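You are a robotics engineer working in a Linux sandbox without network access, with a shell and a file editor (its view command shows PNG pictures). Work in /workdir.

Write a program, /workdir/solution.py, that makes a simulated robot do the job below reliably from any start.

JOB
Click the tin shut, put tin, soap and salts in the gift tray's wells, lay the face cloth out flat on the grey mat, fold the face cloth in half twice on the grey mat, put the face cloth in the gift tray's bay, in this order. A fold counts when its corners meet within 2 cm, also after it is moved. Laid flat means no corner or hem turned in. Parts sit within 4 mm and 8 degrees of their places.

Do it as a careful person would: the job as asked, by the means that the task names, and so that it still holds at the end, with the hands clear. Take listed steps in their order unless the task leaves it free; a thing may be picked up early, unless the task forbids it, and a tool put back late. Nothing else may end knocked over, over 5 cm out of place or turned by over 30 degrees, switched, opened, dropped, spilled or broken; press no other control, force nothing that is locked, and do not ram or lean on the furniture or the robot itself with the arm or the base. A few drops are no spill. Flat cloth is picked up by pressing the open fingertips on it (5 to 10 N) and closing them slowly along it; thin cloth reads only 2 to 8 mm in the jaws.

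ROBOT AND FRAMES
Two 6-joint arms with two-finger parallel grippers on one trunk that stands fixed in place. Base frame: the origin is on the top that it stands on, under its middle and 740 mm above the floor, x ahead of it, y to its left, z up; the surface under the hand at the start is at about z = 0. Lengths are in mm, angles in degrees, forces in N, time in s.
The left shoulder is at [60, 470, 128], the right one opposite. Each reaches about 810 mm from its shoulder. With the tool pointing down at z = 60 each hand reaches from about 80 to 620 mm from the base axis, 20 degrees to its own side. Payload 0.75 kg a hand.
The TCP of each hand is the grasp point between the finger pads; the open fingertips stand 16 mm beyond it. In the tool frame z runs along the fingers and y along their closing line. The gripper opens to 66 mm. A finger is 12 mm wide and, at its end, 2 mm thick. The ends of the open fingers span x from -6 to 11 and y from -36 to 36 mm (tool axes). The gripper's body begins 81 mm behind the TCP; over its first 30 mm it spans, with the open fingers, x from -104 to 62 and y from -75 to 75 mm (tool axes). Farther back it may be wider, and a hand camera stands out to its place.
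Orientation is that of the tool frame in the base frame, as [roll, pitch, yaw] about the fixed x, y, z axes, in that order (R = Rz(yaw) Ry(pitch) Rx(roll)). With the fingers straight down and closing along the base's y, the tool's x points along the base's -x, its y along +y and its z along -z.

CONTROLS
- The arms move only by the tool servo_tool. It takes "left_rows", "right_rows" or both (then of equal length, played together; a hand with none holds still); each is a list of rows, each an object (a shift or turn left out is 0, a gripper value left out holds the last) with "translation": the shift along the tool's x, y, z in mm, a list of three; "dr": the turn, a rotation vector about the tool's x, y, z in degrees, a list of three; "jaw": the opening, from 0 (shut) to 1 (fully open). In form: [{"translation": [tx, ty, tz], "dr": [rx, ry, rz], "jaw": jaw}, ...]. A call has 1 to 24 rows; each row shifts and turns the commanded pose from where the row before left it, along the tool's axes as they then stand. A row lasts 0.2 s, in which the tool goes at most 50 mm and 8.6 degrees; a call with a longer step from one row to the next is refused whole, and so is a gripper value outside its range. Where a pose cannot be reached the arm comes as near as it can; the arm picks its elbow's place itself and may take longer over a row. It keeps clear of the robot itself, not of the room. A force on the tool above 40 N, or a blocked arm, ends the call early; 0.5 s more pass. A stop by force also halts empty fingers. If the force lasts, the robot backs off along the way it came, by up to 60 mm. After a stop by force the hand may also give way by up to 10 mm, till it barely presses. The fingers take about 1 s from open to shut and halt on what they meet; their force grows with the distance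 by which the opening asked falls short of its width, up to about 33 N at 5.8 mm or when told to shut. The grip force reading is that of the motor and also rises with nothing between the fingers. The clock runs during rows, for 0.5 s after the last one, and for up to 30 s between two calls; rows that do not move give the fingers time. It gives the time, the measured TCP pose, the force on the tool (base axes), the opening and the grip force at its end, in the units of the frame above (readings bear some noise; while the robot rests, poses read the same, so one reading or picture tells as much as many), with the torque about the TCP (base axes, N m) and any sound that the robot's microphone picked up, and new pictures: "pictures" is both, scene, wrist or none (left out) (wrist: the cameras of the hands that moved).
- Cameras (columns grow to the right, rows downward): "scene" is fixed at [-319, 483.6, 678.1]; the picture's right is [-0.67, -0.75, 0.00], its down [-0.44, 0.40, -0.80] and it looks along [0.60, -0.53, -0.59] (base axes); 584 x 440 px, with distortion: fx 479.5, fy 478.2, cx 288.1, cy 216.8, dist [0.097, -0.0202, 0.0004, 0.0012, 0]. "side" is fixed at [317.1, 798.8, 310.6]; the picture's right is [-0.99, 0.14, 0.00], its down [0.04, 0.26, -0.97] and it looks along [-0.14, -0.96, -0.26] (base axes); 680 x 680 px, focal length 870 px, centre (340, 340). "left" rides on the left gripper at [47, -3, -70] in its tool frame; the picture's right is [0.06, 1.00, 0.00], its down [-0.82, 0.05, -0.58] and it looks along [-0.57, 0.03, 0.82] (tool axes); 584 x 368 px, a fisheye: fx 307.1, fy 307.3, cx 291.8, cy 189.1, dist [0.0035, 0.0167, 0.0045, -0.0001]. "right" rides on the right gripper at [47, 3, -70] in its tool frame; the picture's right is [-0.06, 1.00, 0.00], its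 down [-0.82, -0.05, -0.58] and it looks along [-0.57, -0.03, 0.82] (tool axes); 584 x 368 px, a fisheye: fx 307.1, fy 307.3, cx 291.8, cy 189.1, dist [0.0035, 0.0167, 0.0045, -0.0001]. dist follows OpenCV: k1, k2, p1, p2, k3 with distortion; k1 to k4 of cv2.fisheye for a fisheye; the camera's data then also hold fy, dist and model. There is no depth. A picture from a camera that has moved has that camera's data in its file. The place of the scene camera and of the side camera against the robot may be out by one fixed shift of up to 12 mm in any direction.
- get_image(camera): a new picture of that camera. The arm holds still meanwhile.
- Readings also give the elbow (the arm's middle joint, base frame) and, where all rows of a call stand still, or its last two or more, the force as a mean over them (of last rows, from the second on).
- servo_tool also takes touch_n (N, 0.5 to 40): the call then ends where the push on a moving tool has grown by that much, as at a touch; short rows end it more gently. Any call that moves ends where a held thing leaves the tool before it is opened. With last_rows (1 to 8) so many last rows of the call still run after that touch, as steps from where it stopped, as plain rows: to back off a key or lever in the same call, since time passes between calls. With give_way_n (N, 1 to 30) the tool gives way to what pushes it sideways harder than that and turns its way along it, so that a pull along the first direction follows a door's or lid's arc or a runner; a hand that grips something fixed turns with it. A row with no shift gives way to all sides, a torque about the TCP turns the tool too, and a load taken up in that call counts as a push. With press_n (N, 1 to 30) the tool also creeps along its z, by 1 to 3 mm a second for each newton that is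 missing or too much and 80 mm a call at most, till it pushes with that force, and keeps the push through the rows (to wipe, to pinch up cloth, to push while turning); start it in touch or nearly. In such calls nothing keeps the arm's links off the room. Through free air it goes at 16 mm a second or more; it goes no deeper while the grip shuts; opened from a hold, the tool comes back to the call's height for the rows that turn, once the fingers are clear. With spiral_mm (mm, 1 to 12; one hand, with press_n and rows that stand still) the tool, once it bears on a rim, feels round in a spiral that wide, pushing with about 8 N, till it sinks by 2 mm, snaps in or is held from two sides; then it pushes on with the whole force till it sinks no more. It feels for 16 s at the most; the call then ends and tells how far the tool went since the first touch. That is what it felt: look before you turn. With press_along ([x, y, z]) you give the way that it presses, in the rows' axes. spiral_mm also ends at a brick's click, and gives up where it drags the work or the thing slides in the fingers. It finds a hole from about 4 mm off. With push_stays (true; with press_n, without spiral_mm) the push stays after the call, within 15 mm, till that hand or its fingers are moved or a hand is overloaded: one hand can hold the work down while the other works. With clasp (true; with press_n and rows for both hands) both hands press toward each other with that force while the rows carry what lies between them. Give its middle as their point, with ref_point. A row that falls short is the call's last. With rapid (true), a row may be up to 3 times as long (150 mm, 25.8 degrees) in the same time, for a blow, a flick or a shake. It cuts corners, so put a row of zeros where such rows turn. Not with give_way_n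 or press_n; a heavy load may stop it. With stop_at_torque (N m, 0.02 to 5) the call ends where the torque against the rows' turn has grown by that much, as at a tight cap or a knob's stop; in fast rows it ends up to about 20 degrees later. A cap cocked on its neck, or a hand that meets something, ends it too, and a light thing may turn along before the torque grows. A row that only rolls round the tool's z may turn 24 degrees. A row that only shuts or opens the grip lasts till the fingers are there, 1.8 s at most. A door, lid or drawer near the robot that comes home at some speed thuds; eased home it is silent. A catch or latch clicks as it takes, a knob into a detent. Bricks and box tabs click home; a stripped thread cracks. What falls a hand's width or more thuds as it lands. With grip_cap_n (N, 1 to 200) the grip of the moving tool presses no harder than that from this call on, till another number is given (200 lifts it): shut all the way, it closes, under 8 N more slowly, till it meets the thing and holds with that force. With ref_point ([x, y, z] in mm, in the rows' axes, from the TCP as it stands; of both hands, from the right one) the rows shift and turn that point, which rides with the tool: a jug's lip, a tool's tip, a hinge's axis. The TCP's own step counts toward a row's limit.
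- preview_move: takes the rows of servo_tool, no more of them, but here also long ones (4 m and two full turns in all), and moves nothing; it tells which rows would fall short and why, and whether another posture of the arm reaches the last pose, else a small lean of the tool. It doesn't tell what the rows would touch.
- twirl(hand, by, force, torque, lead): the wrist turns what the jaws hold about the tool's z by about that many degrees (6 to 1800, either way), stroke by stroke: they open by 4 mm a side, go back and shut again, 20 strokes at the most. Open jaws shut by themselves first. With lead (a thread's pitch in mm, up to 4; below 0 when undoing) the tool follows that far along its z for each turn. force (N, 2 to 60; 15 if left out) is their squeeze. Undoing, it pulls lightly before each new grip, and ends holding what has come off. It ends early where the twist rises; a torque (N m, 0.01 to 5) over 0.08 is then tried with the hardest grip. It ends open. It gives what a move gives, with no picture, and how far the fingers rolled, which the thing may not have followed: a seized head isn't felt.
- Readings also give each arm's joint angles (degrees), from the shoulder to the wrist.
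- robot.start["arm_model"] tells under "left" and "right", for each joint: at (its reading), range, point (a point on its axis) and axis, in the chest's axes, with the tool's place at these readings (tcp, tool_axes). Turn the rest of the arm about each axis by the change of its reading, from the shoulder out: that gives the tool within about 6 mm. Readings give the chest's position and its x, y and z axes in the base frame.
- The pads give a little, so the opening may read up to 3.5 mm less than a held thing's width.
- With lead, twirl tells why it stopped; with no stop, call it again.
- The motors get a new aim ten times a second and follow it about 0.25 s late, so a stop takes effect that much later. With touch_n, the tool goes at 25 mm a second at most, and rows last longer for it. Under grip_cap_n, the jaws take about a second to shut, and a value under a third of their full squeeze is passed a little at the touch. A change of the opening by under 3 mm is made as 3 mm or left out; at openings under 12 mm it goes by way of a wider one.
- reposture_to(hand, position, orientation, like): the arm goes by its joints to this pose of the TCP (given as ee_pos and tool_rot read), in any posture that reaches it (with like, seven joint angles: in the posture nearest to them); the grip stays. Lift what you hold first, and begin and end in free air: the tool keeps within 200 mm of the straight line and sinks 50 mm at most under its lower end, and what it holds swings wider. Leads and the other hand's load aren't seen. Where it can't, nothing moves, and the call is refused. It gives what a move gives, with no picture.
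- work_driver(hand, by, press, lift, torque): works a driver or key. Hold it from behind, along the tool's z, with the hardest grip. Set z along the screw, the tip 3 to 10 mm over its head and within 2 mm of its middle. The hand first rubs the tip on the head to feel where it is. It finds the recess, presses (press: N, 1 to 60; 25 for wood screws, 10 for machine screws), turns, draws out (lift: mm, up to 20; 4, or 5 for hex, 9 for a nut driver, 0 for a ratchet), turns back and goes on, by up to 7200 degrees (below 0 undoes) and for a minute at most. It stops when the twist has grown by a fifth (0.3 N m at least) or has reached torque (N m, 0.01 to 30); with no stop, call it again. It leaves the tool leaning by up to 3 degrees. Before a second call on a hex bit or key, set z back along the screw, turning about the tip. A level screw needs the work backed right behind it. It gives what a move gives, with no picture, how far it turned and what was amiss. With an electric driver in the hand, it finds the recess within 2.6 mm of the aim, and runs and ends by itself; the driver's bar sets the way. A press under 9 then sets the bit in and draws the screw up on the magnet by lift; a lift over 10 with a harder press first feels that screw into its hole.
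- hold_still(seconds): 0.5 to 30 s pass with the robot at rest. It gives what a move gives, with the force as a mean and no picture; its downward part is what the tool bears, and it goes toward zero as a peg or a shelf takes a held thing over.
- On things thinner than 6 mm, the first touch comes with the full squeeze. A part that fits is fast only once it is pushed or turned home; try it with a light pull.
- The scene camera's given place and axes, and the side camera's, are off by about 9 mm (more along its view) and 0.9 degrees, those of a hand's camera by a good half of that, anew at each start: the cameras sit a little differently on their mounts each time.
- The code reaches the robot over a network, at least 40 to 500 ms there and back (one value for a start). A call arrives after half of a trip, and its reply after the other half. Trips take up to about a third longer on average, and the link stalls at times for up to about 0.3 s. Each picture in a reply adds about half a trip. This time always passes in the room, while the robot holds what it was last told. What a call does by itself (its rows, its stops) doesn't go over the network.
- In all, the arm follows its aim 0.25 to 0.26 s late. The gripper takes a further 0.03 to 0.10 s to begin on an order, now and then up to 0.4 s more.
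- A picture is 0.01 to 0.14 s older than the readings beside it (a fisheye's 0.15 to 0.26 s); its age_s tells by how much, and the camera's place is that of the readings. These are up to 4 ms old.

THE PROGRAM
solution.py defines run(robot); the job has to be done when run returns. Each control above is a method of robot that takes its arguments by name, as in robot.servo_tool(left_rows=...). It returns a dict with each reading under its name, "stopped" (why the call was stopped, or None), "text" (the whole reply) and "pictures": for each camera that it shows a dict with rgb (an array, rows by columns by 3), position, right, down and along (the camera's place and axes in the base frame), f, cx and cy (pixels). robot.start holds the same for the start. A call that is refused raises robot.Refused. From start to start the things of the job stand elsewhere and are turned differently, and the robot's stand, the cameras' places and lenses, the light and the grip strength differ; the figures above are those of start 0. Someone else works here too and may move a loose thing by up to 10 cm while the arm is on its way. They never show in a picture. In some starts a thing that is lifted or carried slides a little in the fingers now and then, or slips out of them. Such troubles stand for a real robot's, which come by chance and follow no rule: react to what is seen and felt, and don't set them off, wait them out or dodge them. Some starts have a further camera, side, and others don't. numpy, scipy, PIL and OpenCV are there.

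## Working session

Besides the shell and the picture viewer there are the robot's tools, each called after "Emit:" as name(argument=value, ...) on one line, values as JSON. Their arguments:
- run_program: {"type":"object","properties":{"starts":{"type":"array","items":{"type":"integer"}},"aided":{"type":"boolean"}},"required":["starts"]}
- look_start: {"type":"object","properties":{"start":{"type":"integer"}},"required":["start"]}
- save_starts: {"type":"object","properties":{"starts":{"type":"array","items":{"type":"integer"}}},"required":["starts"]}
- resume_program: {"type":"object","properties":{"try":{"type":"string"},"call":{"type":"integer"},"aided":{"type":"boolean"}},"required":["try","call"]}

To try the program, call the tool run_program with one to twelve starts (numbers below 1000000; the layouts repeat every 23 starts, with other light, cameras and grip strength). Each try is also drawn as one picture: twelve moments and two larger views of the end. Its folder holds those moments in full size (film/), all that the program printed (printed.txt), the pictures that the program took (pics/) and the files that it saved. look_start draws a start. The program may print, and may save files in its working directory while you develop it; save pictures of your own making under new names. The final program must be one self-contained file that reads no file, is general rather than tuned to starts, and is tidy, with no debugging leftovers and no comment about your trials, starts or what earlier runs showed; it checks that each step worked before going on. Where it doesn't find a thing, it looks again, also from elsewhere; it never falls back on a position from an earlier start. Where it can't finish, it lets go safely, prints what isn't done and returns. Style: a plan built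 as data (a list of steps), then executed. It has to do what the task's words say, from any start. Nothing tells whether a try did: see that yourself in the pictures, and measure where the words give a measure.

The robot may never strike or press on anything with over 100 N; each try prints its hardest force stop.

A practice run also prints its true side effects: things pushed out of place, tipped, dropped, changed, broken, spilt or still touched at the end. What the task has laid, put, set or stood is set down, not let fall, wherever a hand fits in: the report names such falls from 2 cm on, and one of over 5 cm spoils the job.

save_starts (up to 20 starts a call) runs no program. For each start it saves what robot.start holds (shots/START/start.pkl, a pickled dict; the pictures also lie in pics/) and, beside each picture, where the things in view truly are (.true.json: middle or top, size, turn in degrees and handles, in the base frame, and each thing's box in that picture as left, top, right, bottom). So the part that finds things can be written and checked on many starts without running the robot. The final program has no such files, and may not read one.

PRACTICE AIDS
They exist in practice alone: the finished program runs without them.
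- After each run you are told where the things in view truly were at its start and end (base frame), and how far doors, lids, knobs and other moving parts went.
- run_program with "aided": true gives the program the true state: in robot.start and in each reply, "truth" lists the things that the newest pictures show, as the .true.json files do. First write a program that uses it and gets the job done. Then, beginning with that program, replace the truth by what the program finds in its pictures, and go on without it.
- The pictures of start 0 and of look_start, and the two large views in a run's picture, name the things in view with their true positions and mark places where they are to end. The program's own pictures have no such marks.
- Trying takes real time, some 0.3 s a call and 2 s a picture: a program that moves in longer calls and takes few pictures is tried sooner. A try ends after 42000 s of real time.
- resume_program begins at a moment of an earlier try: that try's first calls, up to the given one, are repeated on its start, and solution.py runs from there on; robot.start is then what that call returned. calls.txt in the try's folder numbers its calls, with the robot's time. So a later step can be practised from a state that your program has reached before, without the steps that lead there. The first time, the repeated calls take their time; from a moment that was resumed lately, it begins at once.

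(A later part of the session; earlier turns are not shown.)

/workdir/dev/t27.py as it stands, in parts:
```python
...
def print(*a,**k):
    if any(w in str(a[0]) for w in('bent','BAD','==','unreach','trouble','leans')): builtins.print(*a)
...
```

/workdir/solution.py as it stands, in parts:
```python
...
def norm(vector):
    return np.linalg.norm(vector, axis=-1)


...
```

Emit:
run_program(starts=[20,21,22,322,326,306,308,311,312,316,317,327])

```text
start 20: the program ran to its end; ended at 600 s after 236 calls; force stops 1, the hardest at 49 N; side effects: none; picture: runs/072_start20/film.png
truly, at the start (base frame, mm): scrub tin middle [237.0, 86.0, 23.0], turned 91.0 degrees; soap bar middle [329.0, 185.0, 20.0], turned 83.0 degrees; bath salt tube middle [233.0, 186.0, 37.0], turned 91.0 degrees; tin lid middle [334.0, 89.0, 12.0], turned 91.0 degrees; face cloth middle [276.0, -354.0, 21.0], its own corners [[263.0, -429.0, 5.0], [332.0, -355.0, 3.0], [277.0, -213.0, 3.0], [189.0, -424.0, 4.0]], 34% lying open; grey mat top [185.0, -60.0, 0.0], turned 90.0 degrees; gift tray's bay top [289.0, 137.0, 6.0], turned 91.0 degrees; gift tray middle [248.0, 136.0, 12.0], turned 91.0 degrees; cotton bud pot middle [675.0, -330.0, 48.0], turned -75.0 degrees; jar candle middle [665.0, -450.0, 45.0], turned -100.0 degrees; sealing cup middle [483.0, -290.0, -193.0], turned -90.0 degrees; pot lid middle [560.0, -305.0, -190.0], turned -90.0 degrees
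truly, at the end (base frame, mm): scrub tin middle [138.0, 65.0, 29.0], turned 87.0 degrees; soap bar middle [138.0, 141.0, 28.0], turned 90.0 degrees; bath salt tube middle [140.0, 209.0, 37.0], turned 93.0 degrees; tin lid middle [138.0, 65.0, 44.0], turned 91.0 degrees; face cloth middle [286.0, 124.0, 21.0], its own corners [[236.0, 190.0, 40.0], [228.0, 202.0, 32.0], [234.0, 202.0, 24.0], [228.0, 192.0, 9.0]], 25% lying open; grey mat top [185.0, -60.0, 0.0], turned 90.0 degrees; gift tray's bay top [286.0, 131.0, 6.0], turned 90.0 degrees; gift tray middle [245.0, 132.0, 12.0], turned 90.0 degrees; jar candle middle [665.0, -450.0, 45.0], turned -100.0 degrees

start 21: the program ran to its end; ended at 467 s after 180 calls; force stops 0; side effects: none; picture: runs/072_start21/film.png
truly, at the start (base frame, mm): scrub tin middle [278.0, 207.0, 23.0], turned -171.0 degrees; soap bar middle [167.0, 285.0, 20.0], turned -179.0 degrees; bath salt tube middle [180.0, 190.0, 37.0], turned -171.0 degrees; tin lid middle [262.0, 302.0, 12.0], turned -171.0 degrees; face cloth middle [271.0, -425.0, 22.0], its own corners [[253.0, -497.0, 7.0], [325.0, -427.0, 3.0], [278.0, -285.0, 3.0], [185.0, -492.0, 5.0]], 33% lying open; grey mat top [135.0, -160.0, 0.0], turned 90.0 degrees; gift tray's bay top [221.0, 252.0, 6.0], turned -171.0 degrees; gift tray middle [227.0, 211.0, 12.0], turned -171.0 degrees; cotton bud pot middle [625.0, -430.0, 48.0], turned -75.0 degrees
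truly, at the end (base frame, mm): scrub tin middle [309.0, 117.0, 29.0], turned -177.0 degrees; soap bar middle [237.0, 106.0, 28.0], turned -171.0 degrees; bath salt tube middle [167.0, 95.0, 37.0], turned -173.0 degrees; tin lid middle [309.0, 117.0, 44.0], turned -171.0 degrees; face cloth middle [222.0, 246.0, 20.0], its own corners [[150.0, 296.0, 33.0], [146.0, 304.0, 18.0], [157.0, 311.0, 14.0], [156.0, 300.0, 10.0]], 26% lying open; grey mat top [135.0, -160.0, 0.0], turned 90.0 degrees; gift tray's bay top [221.0, 251.0, 6.0], turned -171.0 degrees; gift tray middle [227.0, 211.0, 12.0], turned -171.0 degrees; cotton bud pot middle [625.0, -430.0, 48.0], turned -75.0 degrees; jar candle middle [615.0, -550.0, 45.0], turned -100.0 degrees

start 22: the program ran to its end; ended at 458 s after 181 calls; force stops 0; side effects: none; picture: runs/072_start22/film.png
truly, at the start (base frame, mm): scrub tin middle [305.0, 185.0, 23.0], turned -144.0 degrees; soap bar middle [170.0, 205.0, 20.0], turned -152.0 degrees; bath salt tube middle [225.0, 125.0, 37.0], turned -144.0 degrees; tin lid middle [246.0, 263.0, 12.0], turned -144.0 degrees; face cloth middle [366.0, -539.0, 22.0], its own corners [[317.0, -595.0, 5.0], [410.0, -564.0, 3.0], [430.0, -412.0, 3.0], [266.0, -567.0, 4.0]], 32% lying open; grey mat top [185.0, -210.0, 0.0], turned 90.0 degrees; gift tray's bay top [233.0, 199.0, 6.0], turned -144.0 degrees; gift tray middle [257.0, 166.0, 12.0], turned -144.0 degrees; cotton bud pot middle [675.0, -480.0, 48.0], turned -75.0 degrees
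truly, at the end (base frame, mm): scrub tin middle [374.0, 120.0, 29.0], turned -150.0 degrees; soap bar middle [312.0, 76.0, 28.0], turned -144.0 degrees; bath salt tube middle [257.0, 35.0, 37.0], turned -144.0 degrees; tin lid middle [374.0, 120.0, 44.0], turned -145.0 degrees; face cloth middle [241.0, 197.0, 20.0], its own corners [[161.0, 218.0, 30.0], [146.0, 217.0, 20.0], [149.0, 215.0, 14.0], [156.0, 207.0, 9.0]], 26% lying open; grey mat top [185.0, -210.0, 0.0], turned 90.0 degrees; gift tray's bay top [233.0, 199.0, 6.0], turned -144.0 degrees; gift tray middle [257.0, 166.0, 12.0], turned -144.0 degrees; cotton bud pot middle [675.0, -480.0, 48.0], turned -75.0 degrees

start 322: the program ran to its end; ended at 472 s after 174 calls; force stops 1, the hardest at 48 N; side effects: none; picture: runs/072_start322/film.png
truly, at the start (base frame, mm): scrub tin middle [314.0, 137.0, 23.0], turned 147.0 degrees; soap bar middle [282.0, 269.0, 20.0], turned 139.0 degrees; bath salt tube middle [228.0, 189.0, 37.0], turned 147.0 degrees; tin lid middle [364.0, 220.0, 12.0], turned 147.0 degrees; face cloth middle [283.0, -546.0, 22.0], its own corners [[252.0, -615.0, 6.0], [335.0, -558.0, 3.0], [316.0, -409.0, 3.0], [188.0, -594.0, 5.0]], 33% lying open; grey mat top [185.0, -160.0, 0.0], turned 90.0 degrees; gift tray's bay top [300.0, 209.0, 6.0], turned 147.0 degrees; gift tray middle [278.0, 174.0, 12.0], turned 147.0 degrees; cotton bud pot middle [675.0, -430.0, 48.0], turned -75.0 degrees
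truly, at the end (base frame, mm): scrub tin middle [277.0, 49.0, 29.0], turned 144.0 degrees; soap bar middle [215.0, 90.0, 28.0], turned 147.0 degrees; bath salt tube middle [157.0, 126.0, 37.0], turned 148.0 degrees; tin lid middle [277.0, 49.0, 44.0], turned 148.0 degrees; face cloth middle [302.0, 203.0, 21.0], its own corners [[285.0, 288.0, 35.0], [288.0, 297.0, 19.0], [294.0, 295.0, 12.0], [288.0, 288.0, 9.0]], 26% lying open; grey mat top [185.0, -160.0, 0.0], turned 90.0 degrees; gift tray's bay top [300.0, 209.0, 6.0], turned 147.0 degrees; gift tray middle [278.0, 174.0, 12.0], turned 147.0 degrees

start 326: the program ran to its end; ended at 457 s after 167 calls; force stops 0; side effects: none; picture: runs/072_start326/film.png
truly, at the start (base frame, mm): scrub tin middle [204.0, 263.0, 23.0], turned -86.0 degrees; soap bar middle [118.0, 158.0, 20.0], turned -94.0 degrees; bath salt tube middle [213.0, 163.0, 37.0], turned -86.0 degrees; tin lid middle [108.0, 254.0, 12.0], turned -86.0 degrees; face cloth middle [310.0, -505.0, 20.0], its own corners [[286.0, -575.0, 4.0], [364.0, -515.0, 3.0], [335.0, -363.0, 3.0], [205.0, -560.0, 4.0]], 35% lying open; grey mat top [185.0, -210.0, 0.0], turned 90.0 degrees; gift tray's bay top [155.0, 209.0, 6.0], turned -86.0 degrees; gift tray middle [196.0, 212.0, 12.0], turned -86.0 degrees; cotton bud pot middle [675.0, -480.0, 48.0], turned -75.0 degrees; jar candle middle [665.0, -600.0, 45.0], turned -100.0 degrees
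truly, at the end (base frame, mm): scrub tin middle [296.0, 288.0, 29.0], turned -90.0 degrees; soap bar middle [302.0, 214.0, 28.0], turned -86.0 degrees; bath salt tube middle [307.0, 145.0, 37.0], turned -86.0 degrees; tin lid middle [296.0, 288.0, 44.0], turned -86.0 degrees; face cloth middle [161.0, 207.0, 21.0], its own corners [[97.0, 262.0, 42.0], [91.0, 270.0, 28.0], [101.0, 273.0, 20.0], [97.0, 257.0, 19.0]], 26% lying open; grey mat top [185.0, -210.0, 0.0], turned 90.0 degrees; gift tray's bay top [155.0, 209.0, 6.0], turned -86.0 degrees; gift tray middle [196.0, 212.0, 12.0], turned -86.0 degrees; cotton bud pot middle [675.0, -480.0, 48.0], turned -75.0 degrees

start 306: the program ran to its end; ended at 517 s after 175 calls; force stops 0; side effects: none; picture: runs/072_start306/film.png
truly, at the start (base frame, mm): scrub tin middle [304.0, 177.0, 23.0], turned -175.0 degrees; soap bar middle [198.0, 263.0, 20.0], turned 177.0 degrees; bath salt tube middle [204.0, 167.0, 37.0], turned -175.0 degrees; tin lid middle [294.0, 274.0, 12.0], turned -175.0 degrees; face cloth middle [316.0, -575.0, 21.0], its own corners [[284.0, -648.0, 5.0], [366.0, -592.0, 3.0], [358.0, -439.0, 3.0], [211.0, -613.0, 5.0]], 34% lying open; grey mat top [185.0, -210.0, 0.0], turned 90.0 degrees; gift tray's bay top [250.0, 226.0, 6.0], turned -175.0 degrees; gift tray middle [253.0, 185.0, 12.0], turned -175.0 degrees; cotton bud pot middle [675.0, -480.0, 48.0], turned -75.0 degrees
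truly, at the end (base frame, mm): scrub tin middle [328.0, 85.0, 29.0], turned -179.0 degrees; soap bar middle [255.0, 79.0, 28.0], turned -175.0 degrees; bath salt tube middle [186.0, 73.0, 37.0], turned -176.0 degrees; tin lid middle [328.0, 85.0, 44.0], turned -175.0 degrees; face cloth middle [259.0, 223.0, 20.0], its own corners [[197.0, 281.0, 30.0], [184.0, 288.0, 16.0], [194.0, 291.0, 12.0], [197.0, 280.0, 9.0]], 26% lying open; grey mat top [185.0, -210.0, 0.0], turned 90.0 degrees; gift tray's bay top [250.0, 226.0, 6.0], turned -175.0 degrees; gift tray middle [253.0, 185.0, 12.0], turned -175.0 degrees; cotton bud pot middle [675.0, -480.0, 48.0], turned -75.0 degrees

start 308: the program ran to its end; ended at 440 s after 163 calls; force stops 0; side effects: none; picture: runs/072_start308/film.png
truly, at the start (base frame, mm): scrub tin middle [299.0, 244.0, 23.0], turned -136.0 degrees; soap bar middle [163.0, 243.0, 20.0], turned -144.0 degrees; bath salt tube middle [229.0, 173.0, 37.0], turned -136.0 degrees; tin lid middle [230.0, 312.0, 12.0], turned -136.0 degrees; face cloth middle [305.0, -537.0, 21.0], its own corners [[285.0, -610.0, 7.0], [361.0, -547.0, 3.0], [327.0, -397.0, 3.0], [213.0, -598.0, 4.0]], 34% lying open; grey mat top [185.0, -210.0, 0.0], turned 90.0 degrees; gift tray's bay top [226.0, 247.0, 6.0], turned -136.0 degrees; gift tray middle [255.0, 218.0, 12.0], turned -136.0 degrees; cotton bud pot middle [675.0, -480.0, 48.0], turned -75.0 degrees
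truly, at the end (base frame, mm): scrub tin middle [378.0, 189.0, 29.0], turned -140.0 degrees; soap bar middle [324.0, 138.0, 28.0], turned -136.0 degrees; bath salt tube middle [275.0, 90.0, 37.0], turned -136.0 degrees; tin lid middle [378.0, 189.0, 44.0], turned -136.0 degrees; face cloth middle [228.0, 244.0, 22.0], its own corners [[237.0, 330.0, 28.0], [245.0, 338.0, 20.0], [244.0, 330.0, 14.0], [236.0, 328.0, 10.0]], 25% lying open; grey mat top [185.0, -210.0, 0.0], turned 90.0 degrees; gift tray's bay top [226.0, 247.0, 6.0], turned -136.0 degrees; gift tray middle [255.0, 218.0, 12.0], turned -136.0 degrees; cotton bud pot middle [675.0, -480.0, 48.0], turned -75.0 degrees

start 311: the program ran to its end; ended at 438 s after 159 calls; force stops 0; side effects: none; picture: runs/072_start311/film.png
truly, at the start (base frame, mm): scrub tin middle [222.0, 262.0, 23.0], turned -76.0 degrees; soap bar middle [156.0, 144.0, 20.0], turned -84.0 degrees; bath salt tube middle [249.0, 166.0, 37.0], turned -76.0 degrees; tin lid middle [129.0, 236.0, 12.0], turned -76.0 degrees; face cloth middle [309.0, -542.0, 23.0], its own corners [[299.0, -617.0, 5.0], [358.0, -537.0, 3.0], [291.0, -402.0, 3.0], [230.0, -619.0, 4.0]], 32% lying open; grey mat top [185.0, -210.0, 0.0], turned 90.0 degrees; gift tray's bay top [183.0, 201.0, 6.0], turned -76.0 degrees; gift tray middle [223.0, 211.0, 12.0], turned -76.0 degrees
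truly, at the end (base frame, mm): scrub tin middle [309.0, 303.0, 29.0], turned -76.0 degrees; soap bar middle [326.0, 232.0, 28.0], turned -75.0 degrees; bath salt tube middle [344.0, 165.0, 37.0], turned -75.0 degrees; tin lid middle [309.0, 303.0, 44.0], turned -76.0 degrees; face cloth middle [183.0, 190.0, 18.0], its own corners [[117.0, 246.0, 30.0], [103.0, 254.0, 19.0], [113.0, 256.0, 15.0], [119.0, 252.0, 9.0]], 26% lying open; grey mat top [185.0, -210.0, 0.0], turned 90.0 degrees; gift tray's bay top [183.0, 201.0, 6.0], turned -75.0 degrees; gift tray middle [223.0, 211.0, 12.0], turned -75.0 degrees; cotton bud pot middle [675.0, -480.0, 48.0], turned -75.0 degrees

start 312: the program ran to its end; ended at 455 s after 170 calls; force stops 0; side effects: none; picture: runs/072_start312/film.png
truly, at the start (base frame, mm): scrub tin middle [195.0, 180.0, 23.0], turned 39.0 degrees; soap bar middle [330.0, 170.0, 20.0], turned 31.0 degrees; bath salt tube middle [271.0, 246.0, 37.0], turned 39.0 degrees; tin lid middle [258.0, 107.0, 12.0], turned 39.0 degrees; face cloth middle [306.0, -483.0, 23.0], its own corners [[293.0, -555.0, 7.0], [358.0, -481.0, 3.0], [296.0, -343.0, 3.0], [228.0, -554.0, 4.0]], 32% lying open; grey mat top [185.0, -210.0, 0.0], turned 90.0 degrees; gift tray's bay top [267.0, 171.0, 6.0], turned 39.0 degrees; gift tray middle [241.0, 203.0, 12.0], turned 39.0 degrees
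truly, at the end (base frame, mm): scrub tin middle [122.0, 243.0, 29.0], turned 37.0 degrees; soap bar middle [180.0, 289.0, 28.0], turned 40.0 degrees; bath salt tube middle [232.0, 333.0, 37.0], turned 38.0 degrees; tin lid middle [122.0, 243.0, 44.0], turned 40.0 degrees; face cloth middle [272.0, 161.0, 19.0], its own corners [[187.0, 184.0, 31.0], [175.0, 178.0, 19.0], [182.0, 189.0, 17.0], [190.0, 184.0, 9.0]], 26% lying open; grey mat top [185.0, -210.0, 0.0], turned 90.0 degrees; gift tray's bay top [267.0, 171.0, 6.0], turned 40.0 degrees; gift tray middle [241.0, 203.0, 12.0], turned 40.0 degrees; cotton bud pot middle [675.0, -480.0, 48.0], turned -75.0 degrees

start 316: the program ran to its end; ended at 573 s after 204 calls; force stops 0; side effects: none; picture: runs/072_start316/film.png
truly, at the start (base frame, mm): scrub tin middle [308.0, 34.0, 23.0], turned 135.0 degrees; soap bar middle [306.0, 170.0, 20.0], turned 127.0 degrees; bath salt tube middle [236.0, 104.0, 37.0], turned 135.0 degrees; tin lid middle [375.0, 104.0, 12.0], turned 135.0 degrees; face cloth middle [287.0, -554.0, 23.0], its own corners [[284.0, -629.0, 5.0], [332.0, -543.0, 3.0], [251.0, -418.0, 3.0], [218.0, -635.0, 4.0]], 31% lying open; grey mat top [185.0, -210.0, 0.0], turned 90.0 degrees; gift tray's bay top [310.0, 107.0, 6.0], turned 135.0 degrees; cotton bud pot middle [675.0, -480.0, 48.0], turned -75.0 degrees
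truly, at the end (base frame, mm): scrub tin middle [267.0, -40.0, 29.0], turned 136.0 degrees; soap bar middle [212.0, 12.0, 28.0], turned 137.0 degrees; bath salt tube middle [161.0, 58.0, 37.0], turned 143.0 degrees; tin lid middle [267.0, -40.0, 44.0], turned 137.0 degrees; face cloth middle [314.0, 99.0, 20.0], its own corners [[322.0, 184.0, 30.0], [329.0, 195.0, 21.0], [331.0, 190.0, 15.0], [322.0, 187.0, 9.0]], 25% lying open; grey mat top [185.0, -210.0, 0.0], turned 90.0 degrees; gift tray's bay top [317.0, 113.0, 6.0], turned 137.0 degrees; gift tray middle [289.0, 83.0, 12.0], turned 137.0 degrees

start 317: the program ran to its end; ended at 435 s after 170 calls; force stops 1, the hardest at 44 N; side effects: none; picture: runs/072_start317/film.png
truly, at the start (base frame, mm): scrub tin middle [299.0, 141.0, 23.0], turned 91.0 degrees; soap bar middle [391.0, 241.0, 20.0], turned 83.0 degrees; bath salt tube middle [295.0, 241.0, 37.0], turned 91.0 degrees; tin lid middle [396.0, 145.0, 12.0], turned 91.0 degrees; face cloth middle [273.0, -495.0, 21.0], its own corners [[248.0, -567.0, 7.0], [328.0, -507.0, 3.0], [301.0, -355.0, 3.0], [182.0, -551.0, 6.0]], 34% lying open; grey mat top [185.0, -160.0, 0.0], turned 90.0 degrees; gift tray's bay top [351.0, 192.0, 6.0], turned 91.0 degrees; gift tray middle [310.0, 191.0, 12.0], turned 91.0 degrees; cotton bud pot middle [675.0, -430.0, 48.0], turned -75.0 degrees
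truly, at the end (base frame, mm): scrub tin middle [206.0, 122.0, 29.0], turned 89.0 degrees; soap bar middle [203.0, 194.0, 28.0], turned 91.0 degrees; bath salt tube middle [202.0, 264.0, 37.0], turned 92.0 degrees; tin lid middle [206.0, 122.0, 44.0], turned 91.0 degrees; face cloth middle [349.0, 188.0, 18.0], its own corners [[296.0, 254.0, 32.0], [284.0, 260.0, 19.0], [296.0, 264.0, 17.0], [281.0, 249.0, 15.0]], 26% lying open; grey mat top [185.0, -160.0, 0.0], turned 90.0 degrees; gift tray's bay top [351.0, 192.0, 6.0], turned 91.0 degrees; gift tray middle [310.0, 191.0, 12.0], turned 91.0 degrees; cotton bud pot middle [675.0, -430.0, 48.0], turned -75.0 degrees

start 327: the program ran to its end; ended at 465 s after 179 calls; force stops 0; side effects: none; picture: runs/072_start327/film.png
truly, at the start (base frame, mm): scrub tin middle [288.0, 172.0, 23.0], turned 105.0 degrees; soap bar middle [354.0, 290.0, 20.0], turned 97.0 degrees; bath salt tube middle [261.0, 268.0, 37.0], turned 105.0 degrees; tin lid middle [381.0, 198.0, 12.0], turned 105.0 degrees; face cloth middle [271.0, -333.0, 21.0], its own corners [[260.0, -407.0, 5.0], [327.0, -338.0, 3.0], [285.0, -192.0, 3.0], [178.0, -399.0, 5.0]], 35% lying open; grey mat top [185.0, -60.0, 0.0], turned 90.0 degrees; gift tray's bay top [327.0, 233.0, 6.0], turned 105.0 degrees; gift tray middle [287.0, 223.0, 12.0], turned 105.0 degrees; cotton bud pot middle [675.0, -330.0, 48.0], turned -75.0 degrees
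truly, at the end (base frame, mm): scrub tin middle [202.0, 132.0, 29.0], turned 102.0 degrees; soap bar middle [181.0, 204.0, 28.0], turned 105.0 degrees; bath salt tube middle [166.0, 270.0, 37.0], turned 104.0 degrees; tin lid middle [202.0, 132.0, 44.0], turned 105.0 degrees; face cloth middle [332.0, 232.0, 19.0], its own corners [[258.0, 274.0, 32.0], [245.0, 279.0, 21.0], [254.0, 283.0, 16.0], [250.0, 265.0, 13.0]], 26% lying open; grey mat top [185.0, -60.0, 0.0], turned 90.0 degrees; gift tray's bay top [327.0, 233.0, 6.0], turned 105.0 degrees; gift tray middle [287.0, 223.0, 12.0], turned 105.0 degrees; jar candle middle [665.0, -450.0, 45.0], turned -100.0 degrees; cotton bud pot middle [675.0, -330.0, 48.0], turned -75.0 degrees
```

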